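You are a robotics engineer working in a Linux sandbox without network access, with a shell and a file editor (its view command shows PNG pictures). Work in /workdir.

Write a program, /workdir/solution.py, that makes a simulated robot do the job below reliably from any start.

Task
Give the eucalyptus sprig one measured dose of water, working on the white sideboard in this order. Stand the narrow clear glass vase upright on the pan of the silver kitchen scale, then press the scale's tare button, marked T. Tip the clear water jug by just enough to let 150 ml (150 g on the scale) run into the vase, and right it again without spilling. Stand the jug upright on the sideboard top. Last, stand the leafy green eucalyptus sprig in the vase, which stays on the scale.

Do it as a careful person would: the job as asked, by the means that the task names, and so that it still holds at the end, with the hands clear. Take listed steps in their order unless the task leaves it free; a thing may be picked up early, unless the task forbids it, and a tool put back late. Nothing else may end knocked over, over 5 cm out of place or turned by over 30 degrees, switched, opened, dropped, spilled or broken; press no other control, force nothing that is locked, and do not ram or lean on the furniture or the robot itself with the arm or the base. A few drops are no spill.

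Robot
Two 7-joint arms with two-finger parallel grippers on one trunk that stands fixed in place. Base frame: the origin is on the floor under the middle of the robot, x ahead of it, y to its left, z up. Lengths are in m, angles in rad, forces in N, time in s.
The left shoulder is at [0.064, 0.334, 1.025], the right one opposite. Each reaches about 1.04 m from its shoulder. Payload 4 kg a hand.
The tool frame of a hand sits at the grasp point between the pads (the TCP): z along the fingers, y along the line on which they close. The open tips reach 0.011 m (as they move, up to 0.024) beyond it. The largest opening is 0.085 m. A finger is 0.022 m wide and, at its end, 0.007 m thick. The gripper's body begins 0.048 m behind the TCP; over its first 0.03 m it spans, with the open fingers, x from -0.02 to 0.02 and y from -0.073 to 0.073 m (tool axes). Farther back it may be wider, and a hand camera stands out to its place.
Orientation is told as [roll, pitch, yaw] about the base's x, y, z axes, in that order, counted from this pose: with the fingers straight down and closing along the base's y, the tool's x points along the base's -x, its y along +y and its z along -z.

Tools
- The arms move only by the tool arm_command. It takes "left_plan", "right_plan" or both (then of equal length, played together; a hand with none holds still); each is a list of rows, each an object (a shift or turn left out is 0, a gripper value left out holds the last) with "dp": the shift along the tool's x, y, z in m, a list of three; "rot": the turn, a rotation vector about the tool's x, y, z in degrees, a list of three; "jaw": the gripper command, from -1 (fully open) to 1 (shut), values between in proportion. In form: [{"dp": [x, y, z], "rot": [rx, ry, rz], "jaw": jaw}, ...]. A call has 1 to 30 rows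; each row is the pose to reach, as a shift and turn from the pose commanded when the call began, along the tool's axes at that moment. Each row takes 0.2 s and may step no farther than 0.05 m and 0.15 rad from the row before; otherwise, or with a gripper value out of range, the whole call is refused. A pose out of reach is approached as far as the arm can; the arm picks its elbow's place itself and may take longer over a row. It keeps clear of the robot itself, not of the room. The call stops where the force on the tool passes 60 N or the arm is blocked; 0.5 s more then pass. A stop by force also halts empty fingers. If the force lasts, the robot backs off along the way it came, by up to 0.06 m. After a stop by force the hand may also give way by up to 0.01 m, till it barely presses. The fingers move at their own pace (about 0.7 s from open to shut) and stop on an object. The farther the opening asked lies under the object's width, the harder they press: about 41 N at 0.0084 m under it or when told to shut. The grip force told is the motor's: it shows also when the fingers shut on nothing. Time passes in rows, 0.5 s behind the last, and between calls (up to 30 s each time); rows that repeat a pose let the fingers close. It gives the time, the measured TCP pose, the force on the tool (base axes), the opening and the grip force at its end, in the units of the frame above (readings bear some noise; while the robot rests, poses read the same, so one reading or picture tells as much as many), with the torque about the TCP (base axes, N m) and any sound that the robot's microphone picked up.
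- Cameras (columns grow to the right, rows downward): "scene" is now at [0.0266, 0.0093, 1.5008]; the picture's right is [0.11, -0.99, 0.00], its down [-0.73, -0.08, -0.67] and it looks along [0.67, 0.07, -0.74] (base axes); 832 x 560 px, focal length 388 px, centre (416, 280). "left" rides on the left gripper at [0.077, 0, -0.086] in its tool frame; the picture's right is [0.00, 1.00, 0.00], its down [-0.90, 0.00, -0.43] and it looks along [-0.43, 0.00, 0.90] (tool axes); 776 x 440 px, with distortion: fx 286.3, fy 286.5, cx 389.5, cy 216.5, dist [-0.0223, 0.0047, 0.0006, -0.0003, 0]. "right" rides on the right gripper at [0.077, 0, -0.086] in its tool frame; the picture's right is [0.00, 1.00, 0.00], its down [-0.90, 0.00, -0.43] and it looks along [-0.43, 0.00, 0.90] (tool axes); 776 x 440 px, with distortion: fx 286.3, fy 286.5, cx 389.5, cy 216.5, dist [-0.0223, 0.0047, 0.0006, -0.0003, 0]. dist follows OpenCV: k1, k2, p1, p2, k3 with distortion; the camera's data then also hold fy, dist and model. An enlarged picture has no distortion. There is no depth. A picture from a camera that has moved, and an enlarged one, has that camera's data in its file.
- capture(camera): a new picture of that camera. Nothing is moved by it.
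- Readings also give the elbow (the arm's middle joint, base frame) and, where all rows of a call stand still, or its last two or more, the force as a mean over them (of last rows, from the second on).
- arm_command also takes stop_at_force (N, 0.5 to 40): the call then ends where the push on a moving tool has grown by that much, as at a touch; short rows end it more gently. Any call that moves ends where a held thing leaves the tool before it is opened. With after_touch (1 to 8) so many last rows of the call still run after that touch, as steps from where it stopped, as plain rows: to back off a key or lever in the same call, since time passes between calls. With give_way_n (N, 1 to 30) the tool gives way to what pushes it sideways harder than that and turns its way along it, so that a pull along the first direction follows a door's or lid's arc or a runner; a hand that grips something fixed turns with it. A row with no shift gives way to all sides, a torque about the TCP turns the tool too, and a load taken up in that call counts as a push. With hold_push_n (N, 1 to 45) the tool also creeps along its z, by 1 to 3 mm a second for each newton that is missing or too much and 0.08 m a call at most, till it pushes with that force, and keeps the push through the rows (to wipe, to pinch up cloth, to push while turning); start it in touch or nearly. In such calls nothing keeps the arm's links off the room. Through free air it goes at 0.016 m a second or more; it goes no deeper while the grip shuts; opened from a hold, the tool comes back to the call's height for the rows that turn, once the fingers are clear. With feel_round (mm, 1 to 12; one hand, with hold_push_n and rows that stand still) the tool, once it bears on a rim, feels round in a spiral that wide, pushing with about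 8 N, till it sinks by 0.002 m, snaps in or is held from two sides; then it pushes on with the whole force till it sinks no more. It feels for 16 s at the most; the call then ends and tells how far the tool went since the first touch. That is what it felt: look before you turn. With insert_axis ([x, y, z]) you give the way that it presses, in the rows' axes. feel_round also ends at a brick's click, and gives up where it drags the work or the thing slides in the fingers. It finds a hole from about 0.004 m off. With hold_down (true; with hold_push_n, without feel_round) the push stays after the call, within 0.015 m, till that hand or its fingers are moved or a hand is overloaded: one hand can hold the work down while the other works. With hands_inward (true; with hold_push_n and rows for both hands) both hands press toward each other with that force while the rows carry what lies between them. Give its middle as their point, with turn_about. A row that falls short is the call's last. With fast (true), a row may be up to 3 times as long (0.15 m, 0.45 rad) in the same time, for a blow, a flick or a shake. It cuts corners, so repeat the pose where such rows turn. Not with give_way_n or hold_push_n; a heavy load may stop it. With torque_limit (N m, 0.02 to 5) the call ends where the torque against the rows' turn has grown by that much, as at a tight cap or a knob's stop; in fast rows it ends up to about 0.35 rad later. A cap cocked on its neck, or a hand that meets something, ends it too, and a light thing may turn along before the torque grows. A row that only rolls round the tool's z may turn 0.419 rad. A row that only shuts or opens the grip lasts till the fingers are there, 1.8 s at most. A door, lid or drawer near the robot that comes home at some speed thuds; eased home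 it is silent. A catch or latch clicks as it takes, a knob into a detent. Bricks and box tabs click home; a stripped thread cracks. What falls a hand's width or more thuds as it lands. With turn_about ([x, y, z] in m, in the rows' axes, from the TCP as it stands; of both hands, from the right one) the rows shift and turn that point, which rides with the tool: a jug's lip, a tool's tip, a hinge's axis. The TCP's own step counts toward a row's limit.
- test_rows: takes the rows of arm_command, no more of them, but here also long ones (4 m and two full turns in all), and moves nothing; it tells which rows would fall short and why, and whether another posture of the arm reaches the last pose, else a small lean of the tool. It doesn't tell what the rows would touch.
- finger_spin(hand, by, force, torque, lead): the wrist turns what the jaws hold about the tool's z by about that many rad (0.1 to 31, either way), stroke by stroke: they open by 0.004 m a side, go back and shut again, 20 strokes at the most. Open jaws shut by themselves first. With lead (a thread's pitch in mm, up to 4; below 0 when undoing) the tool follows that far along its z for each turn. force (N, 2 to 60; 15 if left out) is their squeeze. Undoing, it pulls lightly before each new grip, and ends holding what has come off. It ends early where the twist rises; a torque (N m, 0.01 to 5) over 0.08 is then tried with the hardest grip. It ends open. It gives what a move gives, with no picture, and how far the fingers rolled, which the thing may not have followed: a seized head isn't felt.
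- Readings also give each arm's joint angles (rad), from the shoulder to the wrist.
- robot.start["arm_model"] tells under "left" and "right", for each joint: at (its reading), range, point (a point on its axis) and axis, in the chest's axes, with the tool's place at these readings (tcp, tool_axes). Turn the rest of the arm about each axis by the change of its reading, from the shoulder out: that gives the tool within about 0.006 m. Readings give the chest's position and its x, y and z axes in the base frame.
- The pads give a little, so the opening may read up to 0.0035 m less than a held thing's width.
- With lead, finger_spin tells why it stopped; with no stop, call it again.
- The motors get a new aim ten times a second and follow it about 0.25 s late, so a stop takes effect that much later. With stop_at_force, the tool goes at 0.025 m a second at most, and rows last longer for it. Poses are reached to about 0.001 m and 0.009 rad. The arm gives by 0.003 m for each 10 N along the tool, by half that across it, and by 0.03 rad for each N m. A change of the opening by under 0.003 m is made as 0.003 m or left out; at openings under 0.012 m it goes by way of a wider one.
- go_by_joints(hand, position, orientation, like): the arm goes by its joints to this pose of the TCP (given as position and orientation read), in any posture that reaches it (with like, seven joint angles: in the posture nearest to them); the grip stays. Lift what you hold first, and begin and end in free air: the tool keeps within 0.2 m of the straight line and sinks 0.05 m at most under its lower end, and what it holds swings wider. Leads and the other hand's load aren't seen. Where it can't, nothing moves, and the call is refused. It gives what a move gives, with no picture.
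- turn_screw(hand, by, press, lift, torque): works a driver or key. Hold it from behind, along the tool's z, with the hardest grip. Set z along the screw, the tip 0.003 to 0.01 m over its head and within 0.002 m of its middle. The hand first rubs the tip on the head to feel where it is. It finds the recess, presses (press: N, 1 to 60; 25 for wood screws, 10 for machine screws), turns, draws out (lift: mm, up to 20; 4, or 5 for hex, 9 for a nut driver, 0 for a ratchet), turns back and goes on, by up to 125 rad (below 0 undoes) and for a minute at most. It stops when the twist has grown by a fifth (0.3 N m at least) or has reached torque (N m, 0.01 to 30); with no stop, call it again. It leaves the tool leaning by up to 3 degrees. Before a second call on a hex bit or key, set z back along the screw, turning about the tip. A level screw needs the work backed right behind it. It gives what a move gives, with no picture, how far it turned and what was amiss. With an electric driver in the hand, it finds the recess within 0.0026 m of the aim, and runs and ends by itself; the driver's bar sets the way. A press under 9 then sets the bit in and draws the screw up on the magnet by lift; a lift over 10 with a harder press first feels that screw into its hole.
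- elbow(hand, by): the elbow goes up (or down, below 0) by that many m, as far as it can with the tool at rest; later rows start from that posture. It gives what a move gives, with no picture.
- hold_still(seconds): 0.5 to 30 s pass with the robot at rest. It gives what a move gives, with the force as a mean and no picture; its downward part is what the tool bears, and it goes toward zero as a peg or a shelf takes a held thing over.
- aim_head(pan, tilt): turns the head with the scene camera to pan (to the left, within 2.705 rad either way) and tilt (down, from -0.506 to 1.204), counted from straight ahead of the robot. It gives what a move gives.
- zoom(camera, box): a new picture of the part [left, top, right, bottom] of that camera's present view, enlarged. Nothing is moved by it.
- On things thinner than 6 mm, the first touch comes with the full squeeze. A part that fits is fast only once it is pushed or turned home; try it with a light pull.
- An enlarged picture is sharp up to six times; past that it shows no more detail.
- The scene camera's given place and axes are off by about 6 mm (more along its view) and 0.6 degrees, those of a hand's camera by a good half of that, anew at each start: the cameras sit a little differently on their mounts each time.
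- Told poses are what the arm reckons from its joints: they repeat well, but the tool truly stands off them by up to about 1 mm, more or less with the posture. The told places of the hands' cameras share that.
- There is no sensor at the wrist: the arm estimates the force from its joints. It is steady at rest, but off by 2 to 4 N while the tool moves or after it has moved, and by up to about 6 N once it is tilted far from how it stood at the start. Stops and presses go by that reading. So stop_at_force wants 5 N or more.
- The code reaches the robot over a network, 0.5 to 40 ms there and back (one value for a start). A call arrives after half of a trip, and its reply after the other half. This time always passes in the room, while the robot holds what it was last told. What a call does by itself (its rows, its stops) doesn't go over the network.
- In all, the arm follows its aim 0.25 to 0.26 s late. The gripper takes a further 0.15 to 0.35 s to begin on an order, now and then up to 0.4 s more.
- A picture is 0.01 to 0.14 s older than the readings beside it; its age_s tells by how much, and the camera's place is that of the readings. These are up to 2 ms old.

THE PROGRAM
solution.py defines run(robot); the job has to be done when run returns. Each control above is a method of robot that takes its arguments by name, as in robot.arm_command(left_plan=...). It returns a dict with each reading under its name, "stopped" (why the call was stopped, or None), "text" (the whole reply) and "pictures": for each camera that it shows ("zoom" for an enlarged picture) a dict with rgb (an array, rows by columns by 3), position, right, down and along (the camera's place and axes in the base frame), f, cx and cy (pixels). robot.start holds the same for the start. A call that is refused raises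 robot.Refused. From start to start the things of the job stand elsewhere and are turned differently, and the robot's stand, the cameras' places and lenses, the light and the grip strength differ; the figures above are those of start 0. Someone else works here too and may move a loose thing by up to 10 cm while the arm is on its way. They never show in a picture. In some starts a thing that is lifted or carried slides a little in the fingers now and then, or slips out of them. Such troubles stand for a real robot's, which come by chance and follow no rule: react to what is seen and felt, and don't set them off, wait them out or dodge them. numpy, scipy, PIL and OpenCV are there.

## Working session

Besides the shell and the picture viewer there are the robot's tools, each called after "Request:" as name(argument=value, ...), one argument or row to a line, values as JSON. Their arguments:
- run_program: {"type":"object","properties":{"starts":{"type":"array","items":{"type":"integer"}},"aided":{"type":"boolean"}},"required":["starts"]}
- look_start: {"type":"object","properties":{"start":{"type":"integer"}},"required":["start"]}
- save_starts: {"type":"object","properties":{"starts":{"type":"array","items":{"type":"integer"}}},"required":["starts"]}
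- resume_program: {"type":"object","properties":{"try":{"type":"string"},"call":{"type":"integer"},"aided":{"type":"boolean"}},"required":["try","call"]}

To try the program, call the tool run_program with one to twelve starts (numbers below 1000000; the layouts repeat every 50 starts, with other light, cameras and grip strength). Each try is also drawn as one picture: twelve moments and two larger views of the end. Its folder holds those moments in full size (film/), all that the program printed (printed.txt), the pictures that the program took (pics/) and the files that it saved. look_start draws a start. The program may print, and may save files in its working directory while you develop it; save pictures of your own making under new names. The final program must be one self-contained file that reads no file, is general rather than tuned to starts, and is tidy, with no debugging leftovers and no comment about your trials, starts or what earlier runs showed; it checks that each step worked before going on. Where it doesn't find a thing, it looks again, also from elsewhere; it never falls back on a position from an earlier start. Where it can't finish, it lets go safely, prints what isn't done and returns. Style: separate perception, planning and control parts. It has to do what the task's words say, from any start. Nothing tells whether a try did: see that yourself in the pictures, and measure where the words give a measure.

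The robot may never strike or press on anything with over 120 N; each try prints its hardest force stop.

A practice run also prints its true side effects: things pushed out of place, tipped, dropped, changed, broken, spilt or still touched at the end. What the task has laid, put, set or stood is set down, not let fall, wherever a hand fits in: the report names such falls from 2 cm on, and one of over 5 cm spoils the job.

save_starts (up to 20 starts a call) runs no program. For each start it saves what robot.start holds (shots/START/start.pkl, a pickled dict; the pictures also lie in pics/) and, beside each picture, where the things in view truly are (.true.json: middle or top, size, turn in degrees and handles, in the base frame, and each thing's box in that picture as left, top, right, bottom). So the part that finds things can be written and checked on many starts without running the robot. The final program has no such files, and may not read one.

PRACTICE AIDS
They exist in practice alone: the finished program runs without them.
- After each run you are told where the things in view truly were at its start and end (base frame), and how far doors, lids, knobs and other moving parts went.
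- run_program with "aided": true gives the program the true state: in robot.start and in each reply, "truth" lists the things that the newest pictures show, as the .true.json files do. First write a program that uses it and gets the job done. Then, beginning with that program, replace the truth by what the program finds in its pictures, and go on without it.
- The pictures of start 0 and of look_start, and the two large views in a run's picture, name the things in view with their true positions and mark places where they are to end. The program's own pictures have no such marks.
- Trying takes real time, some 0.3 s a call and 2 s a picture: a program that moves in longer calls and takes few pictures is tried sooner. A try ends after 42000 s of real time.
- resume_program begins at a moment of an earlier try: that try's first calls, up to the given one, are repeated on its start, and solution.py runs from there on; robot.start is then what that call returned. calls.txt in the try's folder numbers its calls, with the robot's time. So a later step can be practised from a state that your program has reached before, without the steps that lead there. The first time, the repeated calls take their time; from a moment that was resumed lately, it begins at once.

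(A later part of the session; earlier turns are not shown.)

```bash
cd /workdir; ls; ls src dev runs; cat src/0_head.py
```

```text
dev
pics
runs
shots
solution.py
src
start0
dev:
base.py
collect.py
ik.py
mont.py
rect.py
v
wrap.py

runs:
003_start1
004_start1
005_start21
006_start21
007_start12
007_start15
007_start21
007_start56
007_start6
007_start71
008_start21
009_start12
009_start15
010_start15
010_start28
010_start3
010_start56
011_start1
011_start26
012_start0
012_start9

src:
0_head.py
2_arm.py
4_hand.py
"""Give a eucalyptus sprig one measured dose of water.

The right hand stands the vase on the scale, presses the tare button and then holds
its camera where it sees the display, the vase and the jug's lip. The left hand turns
the jug's handle to where it can be held, pours by the display, stands the jug down
and stands the sprig in the vase.

Parts: the things, geometry, perception, planning, control, the job.
Poses are 4 x 4 matrices in the base frame; lengths are in m, angles in degrees
(joint angles in rad).
"""
import itertools
import warnings
from dataclasses import dataclass, field, replace

import cv2
import numpy as np
from scipy.spatial.transform import Rotation

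# ======================================================================================
# The things
# ======================================================================================

DOSE = 150                      # g of water
TOP = 0.82                      # height of the sideboard top

# Vase: origin under the middle of its foot.
VASE_HEIGHT = 0.16
VASE_RIM = 0.041                # radius of the middle of the rim
VASE_FLOOR = 0.008              # thickness of its bottom
VASE_HOLD = 0.085               # height at which the fingers take it

# Scale: origin in the middle of the pan, x away from the display.
PAN = TOP + 0.018
BUTTON = np.array([-0.104, -0.055, 0.003])
BUTTON_RADIUS = 0.008
DISPLAY = np.array([-0.104, -0.007, 0.0])
DISPLAY_SIZE = np.array([0.022, 0.052])
SCALE_MIDDLE = np.array([-0.018, 0.0, 0.0])
SCALE_SIZE = np.array([0.22, 0.17])

# Jug: origin under the middle of its foot, x toward the handle.
JUG_HEIGHT = 0.21
JUG_RIM = 0.0485
JUG_BELLY = 0.06
JUG_FOOT = 0.05
JUG_WEIGHT = 15.0               # N, well filled
JUG_CENTRE = np.array([0.01, 0.0, 0.085])
LIP = np.array([-0.0615, 0.0, JUG_HEIGHT])
HANDLE = np.array([0.107, 0.0, 0.134])
GRAMS_PER_DEGREE = 23.0         # water that one more degree of tilt lets out

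# Sprig, as it lies: origin in the pair of leaves that the fingers take, x toward the tip.
SPRIG_LEVEL = TOP + 0.007
SPRIG_WIDTH = 0.044             # across that pair of leaves
STEM = np.array([[-0.196, 0.024, -0.004], [-0.135, 0.012, -0.004], [-0.107, 0.008, -0.004]])
LEAVES = np.array([             # x, y, radius
    [-0.088, 0.019, 0.014], [-0.094, -0.010, 0.014], [-0.065, 0.016, 0.014],
    [-0.068, -0.011, 0.013], [-0.042, 0.015, 0.012], [-0.046, -0.010, 0.012],
    [-0.021, 0.013, 0.011], [-0.023, -0.010, 0.012], [0.002, 0.012, 0.012],
    [0.001, -0.009, 0.011], [0.026, 0.014, 0.011], [0.025, -0.004, 0.011],
    [0.045, 0.014, 0.009], [0.047, -0.002, 0.009], [0.072, 0.013, 0.009],
    [0.072, 0.003, 0.009]])


class Trouble(Exception):
    """A step did not work out."""


# ======================================================================================
# Geometry
# ======================================================================================

X, Y, Z = np.eye(3)
inverse = np.linalg.inv


def make_pose(origin=(0, 0, 0), turn=(0, 0, 0)):
    """Pose, or stack of poses, from an origin and a rotation vector."""
    origin, turn = np.broadcast_arrays(np.asarray(origin, float), np.asarray(turn, float))
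    pose = np.zeros(origin.shape[:-1] + (4, 4))
    rotation = Rotation.from_rotvec(np.radians(turn).reshape(-1, 3)).as_matrix()
    pose[..., :3, :3] = rotation.reshape(origin.shape + (3,))
    pose[..., :3, 3] = origin
    pose[..., 3, 3] = 1
    return pose


def turn_about(point, turn):
    """The motion that turns about a point."""
    return make_pose(point, turn) @ make_pose(-np.asarray(point))


def moved(pose, shift):
    """The pose, shifted along the base's axes."""
    return make_pose(shift) @ pose


def backed(tool, distance):
    """The tool pose, drawn back along its fingers."""
    return tool @ make_pose(-distance * Z)


def tool_pose(point, heading, pitch):
    """Fingers at a point, with a heading and a downward pitch; the camera is on top."""
    return (make_pose(point, heading * Z) @ make_pose(turn=(90 + pitch) * Y)
            @ make_pose(turn=180 * Z))


def place(pose, points):
    """Where a point, or an array of points, of a posed thing lies."""
    points = np.asarray(points, float)
    placed = np.atleast_2d(points) @ np.swapaxes(pose[..., :3, :3], -1, -2)
    placed = placed + pose[..., None, :3, 3]
    return placed if points.ndim > 1 else placed[..., 0, :]


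def origin_of(pose):
    return pose[..., :3, 3]


def turn_of(pose):
    return np.degrees(Rotation.from_matrix(pose[..., :3, :3]).as_rotvec())


def heading_of(vector):
    return np.degrees(np.arctan2(vector[1], vector[0]))


def yaw_of(pose):
    return wrapped(heading_of(pose[:3, 1]) - 90)


def tilt_of(pose):
    return np.degrees(np.arccos(np.clip(pose[2, 2], -1, 1)))


def toward(heading):
    """Level unit vector, or vectors, of a heading."""
    angle = np.radians(heading)
    return np.stack([np.cos(angle), np.sin(angle), 0 * angle], -1)


def wrapped(angle):
    return (angle + 180) % 360 - 180


def length(vector):
    return np.linalg.norm(vector, axis=-1)


def gap(first, second):
    """Distance and angle between two poses."""
    change = inverse(first) @ second
    return length(origin_of(change)), length(turn_of(change))


def near(first, second, distance, angle):
    apart, turned = gap(first, second)
    return apart < distance and turned < angle


def blend(first, second, shares):
    """Poses at these shares of the straight way between two poses."""
    shares = np.asarray(shares, float)[:, None]
    turns = make_pose(turn=shares * turn_of(inverse(first) @ second))
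    return moved(first @ turns, shares * (origin_of(second) - origin_of(first)))


def lattice(*axes):
    """Every combination of the values given for each axis, one to a row."""
    return np.stack(np.meshgrid(*axes, indexing="ij"), -1).reshape(-1, len(axes)).astype(float)
```

```bash
cd /workdir; cat src/2_arm.py src/4_hand.py
```

```text
# ======================================================================================
# Planning: the arm
# ======================================================================================

REST = np.array([-0.35, -0.3, 0.0, 1.9, 0.0, 0.7, 0.0])    # clear of the head camera's view
SHOULDER_STRENGTH = 34.0        # N m; under more, the arm sinks
WRIST_BACK = 0.31               # from the TCP to the wrist joint
WRIST_REACH = (0.265, 0.727)    # from the shoulder


def hand_balls(opening):
    """Balls (x, y, z, radius) in the tool frame that cover fingers, camera and wrist."""
    half = opening / 2
    side = [(0, half + 0.004, 0.005, 0.012), (0, half + 0.012, -0.025, 0.016),
            (0, 0.036 + 0.4 * half, -0.06, 0.022), (0.055, 0.025, -0.15, 0.025)]
    middle = [(0, 0, -0.105, 0.043), (0.085, 0, -0.105, 0.03), (0, 0, -0.16, 0.047),
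              (0, 0, -0.23, 0.047), (0, 0, -WRIST_BACK, 0.065)]
    return np.array(side + [(x, -y, z, r) for x, y, z, r in side] + middle)


@dataclass
class Space:
    """What the arm has to keep off: the top, the wall and posts (x, y, radius, height)."""
    wall: float
    posts: np.ndarray

    def clearance(self, points, radii):
        """Least gap between each set of balls and anything in the way."""
        gaps = np.minimum(points[..., 2] - TOP, self.wall - points[..., 0])
        for x, y, radius, height in self.posts:
            beside = length(points[..., :2] - (x, y)) - radius
            above = points[..., 2] - height
            corner = np.hypot(np.maximum(beside, 0), np.maximum(above, 0))
            gaps = np.minimum(gaps, corner + np.minimum(np.maximum(beside, above), 0))
        return (gaps - radii).min(-1)


@dataclass
class Plan:
    """Tool poses to pass, by name and in order, and the posture in which to begin."""
    poses: dict
    cost: float = 0.0
    loaded: tuple = ()          # names of the poses in which the hand bears the jug
    posture: np.ndarray = None
    choice: dict = field(default_factory=dict)

    def __getitem__(self, name):
        return self.poses[name]


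class Arm:
    """Kinematics of one arm; every method works on a stack of postures."""

    def __init__(self, start, side):
        model = start["arm_model"][side]
        chest = make_pose(start["chest position"])
        chest[:3, :3] = np.transpose(start["chest axes"])
        self.at = np.array(model["at"])
        self.low, self.high = np.transpose(model["range"])
        self.points = place(chest, model["point"])
        self.axes = np.array(model["axis"]) @ chest[:3, :3].T
        self.axes /= length(self.axes)[:, None]
        tool = make_pose(model["tcp"])
        tool[:3, :3] = np.transpose(model["tool_axes"])
        self.tool = make_pose(origin_of(chest @ tool), turn_of(chest @ tool))
        self.shoulder = self.points[1]
        self.seeds = np.array([
            [0.3 * swing, 0.7, swing, 1.5, twist, bend, roll] for swing, twist, bend, roll
            in itertools.product(np.linspace(-1.5, 1.5, 9), (-1.6, 0, 1.6), (-1, 1), (-1.5, 1.5))])

    def forward(self, postures):
        """Tool poses, and a point on and the direction of each joint's axis."""
        frame, points, axes = np.tile(np.eye(4), (len(postures), 1, 1)), [], []
        for point, axis, angle in zip(self.points, self.axes, (postures - self.at).T):
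            points.append(place(frame, point))
            axes.append(frame[:, :3, :3] @ axis)
            frame = frame @ turn_about(point, np.degrees(angle)[:, None] * axis)
        return frame @ self.tool, np.stack(points, 1), np.stack(axes, 1)

    def solve(self, postures, targets, rounds):
        """Take postures to the target poses by the least joint motion; tell which arrive."""
        for _ in range(rounds):
            tools, points, axes = self.forward(postures)
            error = np.hstack([origin_of(targets) - origin_of(tools),
                               0.3 * np.radians(turn_of(targets @ inverse(tools)))])
            effect = np.dstack([np.cross(axes, origin_of(tools)[:, None] - points), 0.3 * axes])
            damped = effect.transpose(0, 2, 1) @ effect + 2e-4 * np.eye(6)
            step = (effect @ np.linalg.solve(damped, error[..., None]))[..., 0]
            postures = postures + step / np.maximum(1, np.abs(step).max(1)[:, None] / 0.4)
        return postures, length(error) < 0.003

    def shoulder_torque(self, postures, load):
        """Gravity's torque on the shoulder with the jug's weight at this tool point."""
        tools, points, axes = self.forward(postures)
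        shoulder, elbow, wrist = points[:, 1], points[:, 3], points[:, 5]
        moment = (19.4 * (elbow - shoulder) + 29.3 * (wrist - shoulder) + 3.15 * tools[:, :3, 2]
                  + JUG_WEIGHT * (place(tools, load) - shoulder))
        return np.abs((np.cross(moment, Z) * axes[:, 1]).sum(1))

    def clearance(self, postures, space, balls=None):
        """Least gap to anything in the way: of the links, and of the hand's balls if given."""
        tools, points, _ = self.forward(postures)
        elbow, wrist = points[:, 3], points[:, 5]
        links = np.stack([elbow, (elbow + wrist) / 2, wrist], 1)
        trunk = np.hypot(links[..., 0], links[..., 1]).min(1) - 0.2
        gaps = np.minimum(space.clearance(links, 0.07), trunk)
        if balls is None:
            return gaps
        return np.minimum(gaps, space.clearance(place(tools, balls[:, :3]), balls[:, 3]))

    def strain(self, postures, space):
        """Cost of postures near a joint's end, near things or with a low elbow."""
        spare = np.minimum(postures - self.low, self.high - postures).min(1)
        room = self.clearance(postures, space)
        cost = (8 * np.maximum(0.3 - spare, 0) + 40 * np.maximum(0.05 - room, 0)
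                + 3 * np.maximum(postures[:, 1] - 1.3, 0))
        return np.where((spare > 0.04) & (room > 0.01), cost, np.inf)

    def choose(self, plans, now, space, balls, load=None):
        """The best of the plans that the arm can follow, with its posture; None if none."""
        ranked = []
        for plan in plans:
            poses = np.array(list(plan.poses.values()))
            reach = length(origin_of(backed(poses, WRIST_BACK)) - self.shoulder)
            room = space.clearance(place(poses, balls[:, :3]), balls[:, 3]).min()
            if WRIST_REACH[0] < reach.min() and reach.max() < WRIST_REACH[1] and room > 0:
                ranked.append(replace(plan, cost=plan.cost + 100 * max(0.03 - room, 0)))
        ranked.sort(key=lambda plan: plan.cost)
        for first in range(0, min(len(ranked), 48), 12):
            best = self._best_followed(ranked[first:first + 12], now, space, load)
            if best:
                return best
        return None

    def _best_followed(self, plans, now, space, load):
        seeds = np.vstack([self.seeds, now])
        owner = np.repeat(np.arange(len(plans)), len(seeds))
        names = list(plans[0].poses)
        begins, arrived = self.solve(np.tile(seeds, (len(plans), 1)),
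                                     np.array([plan[names[0]] for plan in plans])[owner], 25)
        begins = np.radians(wrapped(np.degrees(begins)))
        usable = np.flatnonzero(arrived & np.isfinite(self.strain(begins, space)))
        if not len(usable):
            return None
        kinds = np.column_stack([owner, np.round(begins / 0.25)])[usable]
        usable = usable[np.unique(kinds, axis=0, return_index=True)[1]]
        owner, begins = owner[usable], begins[usable]
        postures, strain, torque = begins, self.strain(begins, space), np.zeros(len(begins))
        for before, name in zip(names, names[1:]):
            way = np.array([blend(plan[before], plan[name], (0.25, 0.5, 0.75, 1))
                            for plan in plans])
            for targets in way[owner].transpose(1, 0, 2, 3):
                postures, arrived = self.solve(postures, targets, 4)
                strain = np.maximum(strain, np.where(arrived, self.strain(postures, space), np.inf))
            if name in plans[0].loaded:
                torque = np.maximum(torque, self.shoulder_torque(postures, load))
        cost = (np.array([plan.cost for plan in plans])[owner] + strain
                + 0.15 * np.abs(begins - now).sum(1) + 0.1 * np.abs(postures - begins).sum(1)
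                + 0.6 * np.maximum(torque - (SHOULDER_STRENGTH - 4), 0))
        cost[torque > SHOULDER_STRENGTH] = np.inf
        best = np.argmin(cost)
        if not np.isfinite(cost[best]):
            return None
        return replace(plans[owner[best]], posture=begins[best], cost=cost[best])

    def route(self, start, goal, space, balls):
        """Postures that lead from start to goal through free air, in short swings."""
        def room(first, second):
            return self.clearance(np.linspace(first, second, 30), space, balls).min()

        wanted = min(0.04, self.clearance(np.array([start, goal]), space, balls).min() - 0.004)
        if room(start, goal) >= wanted:
            return self._swings(start, goal)
        chance = np.random.default_rng(0)
        vias = start + chance.uniform(size=(300, 7)) * (goal - start)
        vias[:, :4] += chance.uniform(size=(300, 1)) * (REST[:4] - vias[:, :4])
        vias = np.clip(vias + chance.normal(0, 0.2, vias.shape), self.low + 0.1, self.high - 0.1)
        for via in vias[np.argsort(length(vias - start) + length(vias - goal))]:
            if room(start, via) >= wanted and room(via, goal) >= wanted:
                return self._swings(start, via) + self._swings(via, goal)
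        raise Trouble("there is no free way for the arm")

    def _swings(self, start, goal):
        """Split a swing till the tool keeps close to a straight line in each part."""
        way = origin_of(self.forward(np.linspace(start, goal, 12))[0])
        bulge = length(way - np.linspace(way[0], way[-1], 12)).max()
        if bulge < 0.12 and way[:, 2].min() > min(way[0, 2], way[-1, 2]) - 0.025:
            return [goal]
        middle = (start + goal) / 2
        return self._swings(start, middle) + self._swings(middle, goal)


# ======================================================================================
# Control
# ======================================================================================

WIDE = 0.085                    # the largest opening


class Hand:
    """Moves one arm and its gripper. Both hands share the dict of the newest readings."""

    def __init__(self, robot, side, readings):
        self.robot, self.side, self.readings = robot, side, readings
        self.arm = Arm(robot.start, side)

    def reading(self, name):
        return np.array(self.readings[f"{self.side}_{name}"])

    @property
    def pose(self):
        turn = Rotation.from_euler("xyz", self.reading("orientation")).as_rotvec(degrees=True)
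        return make_pose(self.reading("position"), turn) @ make_pose(turn=180 * Y)

    @property
    def posture(self):
        return self.reading("joint angles")

    @property
    def opening(self):
        return float(self.reading("gripper_width"))

    def play(self, steps, opening=None, **options):
        """Send rows, given as poses in the present tool frame; tell why they stopped."""
        jaw = {} if opening is None else {"jaw": float(np.clip(1 - 2 * opening / WIDE, -1, 1))}
        rows = [{"dp": origin_of(step).tolist(), "rot": turn_of(step).tolist(), **jaw}
                for step in steps]
        self.readings.update(self.robot.arm_command(**{f"{self.side}_plan": rows}, **options))
        return self.readings["stopped"]

    def glide(self, poses, speed=0.15, turn_speed=28.0, **options):
        """Pass the poses with a soft start and end; tell why the motion stopped, if it did."""
        poses = [self.pose, *poses]
        times = [max(apart / speed, turned / turn_speed, 1e-3)
                 for apart, turned in map(gap, poses, poses[1:])]
        count = int(np.ceil(sum(times) / 0.2)) + 2
        pace = np.minimum(np.minimum(np.arange(count) + 1, count - np.arange(count)), 3)
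        marks = np.interp(np.cumsum(pace) / pace.sum() * sum(times),
                          np.cumsum([0] + times), np.arange(len(poses)))
        legs = np.minimum(marks.astype(int), len(times) - 1)
        way = np.array([blend(poses[leg], poses[leg + 1], [mark - leg])[0]
                        for leg, mark in zip(legs, marks)])
        for part in np.array_split(way, -(-count // 30)):
            stopped = self.play(inverse(self.pose) @ part, **options)
            if stopped:
                return stopped
            if not near(self.pose, part[-1], 0.012, 2.5):
                return "it fell short"
        return None

    def move(self, *poses, **options):
        """Pass the poses through free air."""
        stopped = self.glide(poses, **options)
        if stopped:
            raise Trouble(f"the {self.side} hand did not get through: {stopped}")

    def feel(self, *poses, force=8.0, speed=0.025):
        """Go slowly and stop at a touch; tell whether there was one."""
        return bool(self.glide(poses, speed=speed, stop_at_force=force))

    def set_opening(self, opening):
        """Drive the fingers toward an opening; tell the one that they reach."""
        if self.play([np.eye(4)], opening):
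            self.play([np.eye(4)], opening)
        return self.opening

    def swing(self, posture, space, carried=None):
        """Go by the joints to a posture, keeping the hand and the carried balls clear."""
        if np.abs(posture - self.posture).max() < 0.02:
            return
        balls = hand_balls(self.opening)
        if carried is not None:
            balls = np.vstack([balls, carried])
        for stage in self.arm.route(self.posture, posture, space, balls):
            tool = self.arm.forward(stage[None])[0][0] @ make_pose(turn=180 * Y)
            with warnings.catch_warnings():
                warnings.simplefilter("ignore")     # level fingers: roll and yaw share an axis
                angles = Rotation.from_matrix(tool[:3, :3]).as_euler("xyz")
            self.readings.update(self.robot.go_by_joints(
                hand=self.side, position=origin_of(tool).tolist(),
                orientation=angles.tolist(), like=stage.tolist()))
            if self.readings["stopped"]:
                raise Trouble(f"the {self.side} arm was stopped: {self.readings['stopped']}")

    def wait(self, seconds):
        self.readings.update(self.robot.hold_still(seconds=seconds))
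```

```bash
cd /workdir; cat dev/wrap.py dev/collect.py dev/rect.py dev/mont.py
```

```text
# ---- dev only
import pickle as _pk, time as _tm, json as _js
class Rec:
    def __init__(s, robot):
        s._r=robot; s.start=dict(robot.start); s.Refused=robot.Refused; s.n=0; s.st=dict(robot.start); s.log=open('log.txt','w'); s.tag=''
        if 'arm_model' not in s.start: s.start['arm_model']=_pk.load(open('/workdir/shots/0/start.pkl','rb'))['arm_model']
        s.truth={}
    def __getattr__(s,name):
        def call(**kw):
            t=_tm.time()
            try: d=getattr(s._r,name)(**kw)
            except s.Refused as e:
                s.log.write(f'REFUSED {name} {e} {str(kw)[:300]}\n'); s.log.flush(); raise
            s.n+=1; s.st.update(d)
            for th in d.get('truth') or []: s.truth[th['name']]=th
            if d.get('pictures'):
                p=dict(list(d['pictures'].values())[0]); p.pop('rgb')
                _pk.dump({'pic':p,'camera':kw.get('camera'),'kind':name,'truth':dict(s.truth),'tag':s.tag,'st':{k:v for k,v in s.st.items() if k not in('pictures','text','truth','arm_model')}},open('m%03d.pkl'%(s.n+1),'wb'))
                s.log.write(f"{s.n} {name} {kw} {s.tag} real {_tm.time()-t:.1f}\n")
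            else:
                h='right' if 'right_plan' in kw or kw.get('hand')=='right' else 'left'
                o={k:(len(v) if k.endswith('plan') else v) for k,v in kw.items() if k not in('position','orientation','like')}
                like=np.round(kw['like'],2).tolist() if 'like' in kw else ''
                s.log.write(f"{s.n} t={d['time']} {name} {o} p={d[h+'_position']} q={np.round(d[h+'_joint angles'],2).tolist()} {like} w={d[h+'_gripper_width']} g={d[h+'_gripper_force']} F={d[h+'_force']} {[l for l in d['text'].split(chr(10)) if 'heard' in l] or ''} {d['stopped'] or ''} real {_tm.time()-t:.1f}\n")
                if s.truth: s.log.write('      '+' | '.join(f"{n.split()[-1]} {s.truth[n]['centre']} y{s.truth[n]['yaw']} t{s.truth[n]['tilt']}" for n in ('glass vase','water jug','eucalyptus sprig') if n in s.truth)+'\n')
            s.log.flush()
            return d
        return call
def true_pose(T,what):
    if what=='vase': t=T['glass vase']; return make_pose(np.array(t['centre'])-.08*Z)
    if what=='scale': t=T['kitchen scale pan']; return make_pose(t['top'],(t['yaw']+90)*Z)
    if what=='jug': t=T['water jug']; return make_pose(np.array(t['centre'])-.105*Z-.0265*toward(t['yaw']),t['yaw']*Z)
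    if what=='sprig': t=T['eucalyptus sprig']; return make_pose(np.array(t['centre'])-.001*Z,t['yaw']*Z)@make_pose((.062,.008,0),12*Z)
def run(robot):
    robot=Rec(robot); rd=dict(robot.start); Lh,Rh=Hand(robot,'left',rd),Hand(robot,'right',rd)
    free=Space(2.0,np.zeros((0,4)))
    robot.aim_head(pan=0.05,tilt=0.68)
    Lh.swing(REST,free); Rh.swing(REST,free)
    full={}
    def cap(c,tag): robot.tag=tag; full[c]=robot.capture(camera=c)['pictures'][c]
    def zoom(c,P,size,tag):
        p=full[c]; d=P-p['position']; z=d@p['along']; u=p['cx']+p['f']*(d@p['right'])/z; v=p['cy']+p['f']*(d@p['down'])/z; H,W=p['rgb'].shape[:2]; w=size/2*p['f']/z
        robot.tag=tag; robot.zoom(camera=c,box=[max(0,int(u-w*W/H)),max(0,int(v-w)),min(W,int(u+w*W/H)),min(H,int(v+w))])
    cap('left','rest'); cap('right','rest'); cap('scene','full')
    zoom('scene',np.array([.78,.05,.88]),.78,'wide')
    zoom('scene',np.array([.78,.27,.88]),.48,'lefthalf'); zoom('scene',np.array([.75,-.2,.88]),.44,'righthalf')
    V,S,J,G=[true_pose(robot.truth,w) for w in ('vase','scale','jug','sprig')]
    zoom('scene',place(V,.16*Z),.16,'vase'); zoom('scene',place(J,.21*Z),.18,'jug'); zoom('scene',place(S,DISPLAY),.16,'scale')
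    space=Space(2.0,np.array([[*V[:2,3],.045,.98],[*J[:2,3],.065,1.03]]))
    pl=Rh.arm.choose([Plan({'a':moved(backed(tool_pose(place(V,VASE_HOLD*Z),h,25),.1),.05*Z)},abs(h+10)/20) for h in range(-50,20,10)],Rh.posture,space,hand_balls(WIDE))
    Rh.swing(pl.posture,space); cap('right','vase'); V=true_pose(robot.truth,'vase'); zoom('right',place(V,.16*Z),.14,'vase')
    pl=Rh.arm.choose([Plan({'a':backed(tool_pose(place(S,BUTTON),h,50),.24)},abs(h)/20) for h in range(-30,30,10)],Rh.posture,space,hand_balls(WIDE))
    Rh.swing(pl.posture,space); cap('right','scale'); zoom('right',place(S,DISPLAY),.12,'scale')
    Rh.swing(REST,space)
    pl=Lh.arm.choose([Plan({'a':tool_pose(place(J,.27*Z)-.06*toward(h),h,30)},abs(h+10)/20) for h in range(-30,30,10)],Lh.posture,space,hand_balls(WIDE))
    Lh.swing(pl.posture,space); cap('left','jug'); J=true_pose(robot.truth,'jug'); zoom('left',place(J,.21*Z),.16,'jug')
    pl=Lh.arm.choose([Plan({'a':tool_pose(place(G,-.06*X)+.24*Z-.1*toward(h),h,50)},abs(h)/20) for h in range(-30,30,10)],Lh.posture,space,hand_balls(WIDE))
    Lh.swing(pl.posture,space); cap('left','sprig'); zoom('left',place(G,-.06*X),.32,'sprig')
import sys; sys.path.insert(0,'/workdir/dev')
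from base import *
from mont import mont
def projd(c,P):
    d=np.asarray(P,float)-c['position']; z=d@c['along']; x=(d@c['right'])/z; y=(d@c['down'])/z
    if 'dist' in c and c['dist'] is not None:
        k1,k2,p1,p2,k3=c['dist']; r=x*x+y*y; g=1+k1*r+k2*r*r+k3*r**3
        x,y=x*g+2*p1*x*y+p2*(r+2*x*x),y*g+p1*(r+2*y*y)+2*p2*x*y
    return np.stack([c['cx']+c['f']*x,c['cy']+c.get('fy',c['f'])*y],-1)
def rect(c,o,u,v,ur,vr,res=0.00025,grid=0.01,stretch=True):
    a=np.arange(ur[0],ur[1],res); b=np.arange(vr[1],vr[0],-res)
    P=np.asarray(o)+a[None,:,None]*np.asarray(u)+b[:,None,None]*np.asarray(v)
    m=projd(c,P).astype(np.float32)-0.5
    im=cv2.remap(c['rgb'][...,::-1],m[...,0],m[...,1],cv2.INTER_CUBIC)
    if stretch:
        lo,hi=np.percentile(im[im>0],[8,99]); im=np.clip((im-lo)*255./(hi-lo),0,255).astype(np.uint8)
    if grid:
        for x in np.arange(np.ceil(ur[0]/grid),ur[1]/grid):
            X=int((x*grid-ur[0])/res)
            if x%2==0: cv2.putText(im,'%d'%round(x*grid*1000),(X-10,12),0,0.4,(0,0,255),1)
            for y in np.arange(np.ceil(vr[0]/grid),vr[1]/grid):
                Y=int((vr[1]-y*grid)/res); cv2.circle(im,(X,Y),1,(0,0,255) if (x%5==0 or y%5==0) else (255,0,0),-1)
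                if y%2==0: cv2.putText(im,'%d'%round(y*grid*1000),(0,Y+4),0,0.4,(0,0,255),1)
    return im
L=lambda f: pickle.load(open(f,'rb'))
import sys,cv2,numpy as np
def mont(ims,cols,out,scale=1.0,labels=None):
    ims=[cv2.imread(i) if isinstance(i,str) else i for i in ims]
    ims=[cv2.resize(i,None,fx=scale,fy=scale,interpolation=cv2.INTER_AREA if scale<1 else cv2.INTER_CUBIC) for i in ims]
    ims=[cv2.cvtColor(i,cv2.COLOR_GRAY2BGR) if i.ndim==2 else i for i in ims]
    h=max(i.shape[0] for i in ims);w=max(i.shape[1] for i in ims)
    rows=(len(ims)+cols-1)//cols
    M=np.zeros((rows*h,cols*w,3),np.uint8)
    for k,i in enumerate(ims):
        r,c=divmod(k,cols);M[r*h:r*h+i.shape[0],c*w:c*w+i.shape[1]]=i
        if labels: cv2.putText(M,str(labels[k]),(c*w+3,r*h+16),0,0.55,(0,0,255),2)
    cv2.imwrite(out,M)
if __name__=='__main__':
    mont(sys.argv[4:],int(sys.argv[2]),sys.argv[1],float(sys.argv[3]))
```

```bash
cd /workdir; ls runs/012_start0 runs/012_start0/pics; python3 dev/mont.py dev/v/a.png 3 0.8 $(ls runs/012_start0/pics/*.png | grep -v 000_ | head -9)
```

```text
runs/012_start0:
calls.txt
film
film.png
log.txt
m005.pkl
m006.pkl
m007.pkl
m008.pkl
m009.pkl
m010.pkl
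m011.pkl
m012.pkl
m013.pkl
m015.pkl
m016.pkl
m018.pkl
m019.pkl
m023.pkl
m024.pkl
m027.pkl
m028.pkl
pics
printed.txt
solution.py

runs/012_start0/pics:
000_left.json
000_left.png
000_right.json
000_right.png
000_scene.json
000_scene.png
006_left.json
006_left.png
007_right.json
007_right.png
008_scene.json
008_scene.png
009_zoom.json
009_zoom.png
010_zoom.json
010_zoom.png
011_zoom.json
011_zoom.png
012_zoom.json
012_zoom.png
013_zoom.json
013_zoom.png
014_zoom.json
014_zoom.png
017_right.json
017_right.png
018_zoom.json
018_zoom.png
021_right.json
021_right.png
022_zoom.json
022_zoom.png
027_left.json
027_left.png
028_zoom.json
028_zoom.png
032_left.json
032_left.png
033_zoom.json
033_zoom.png
```

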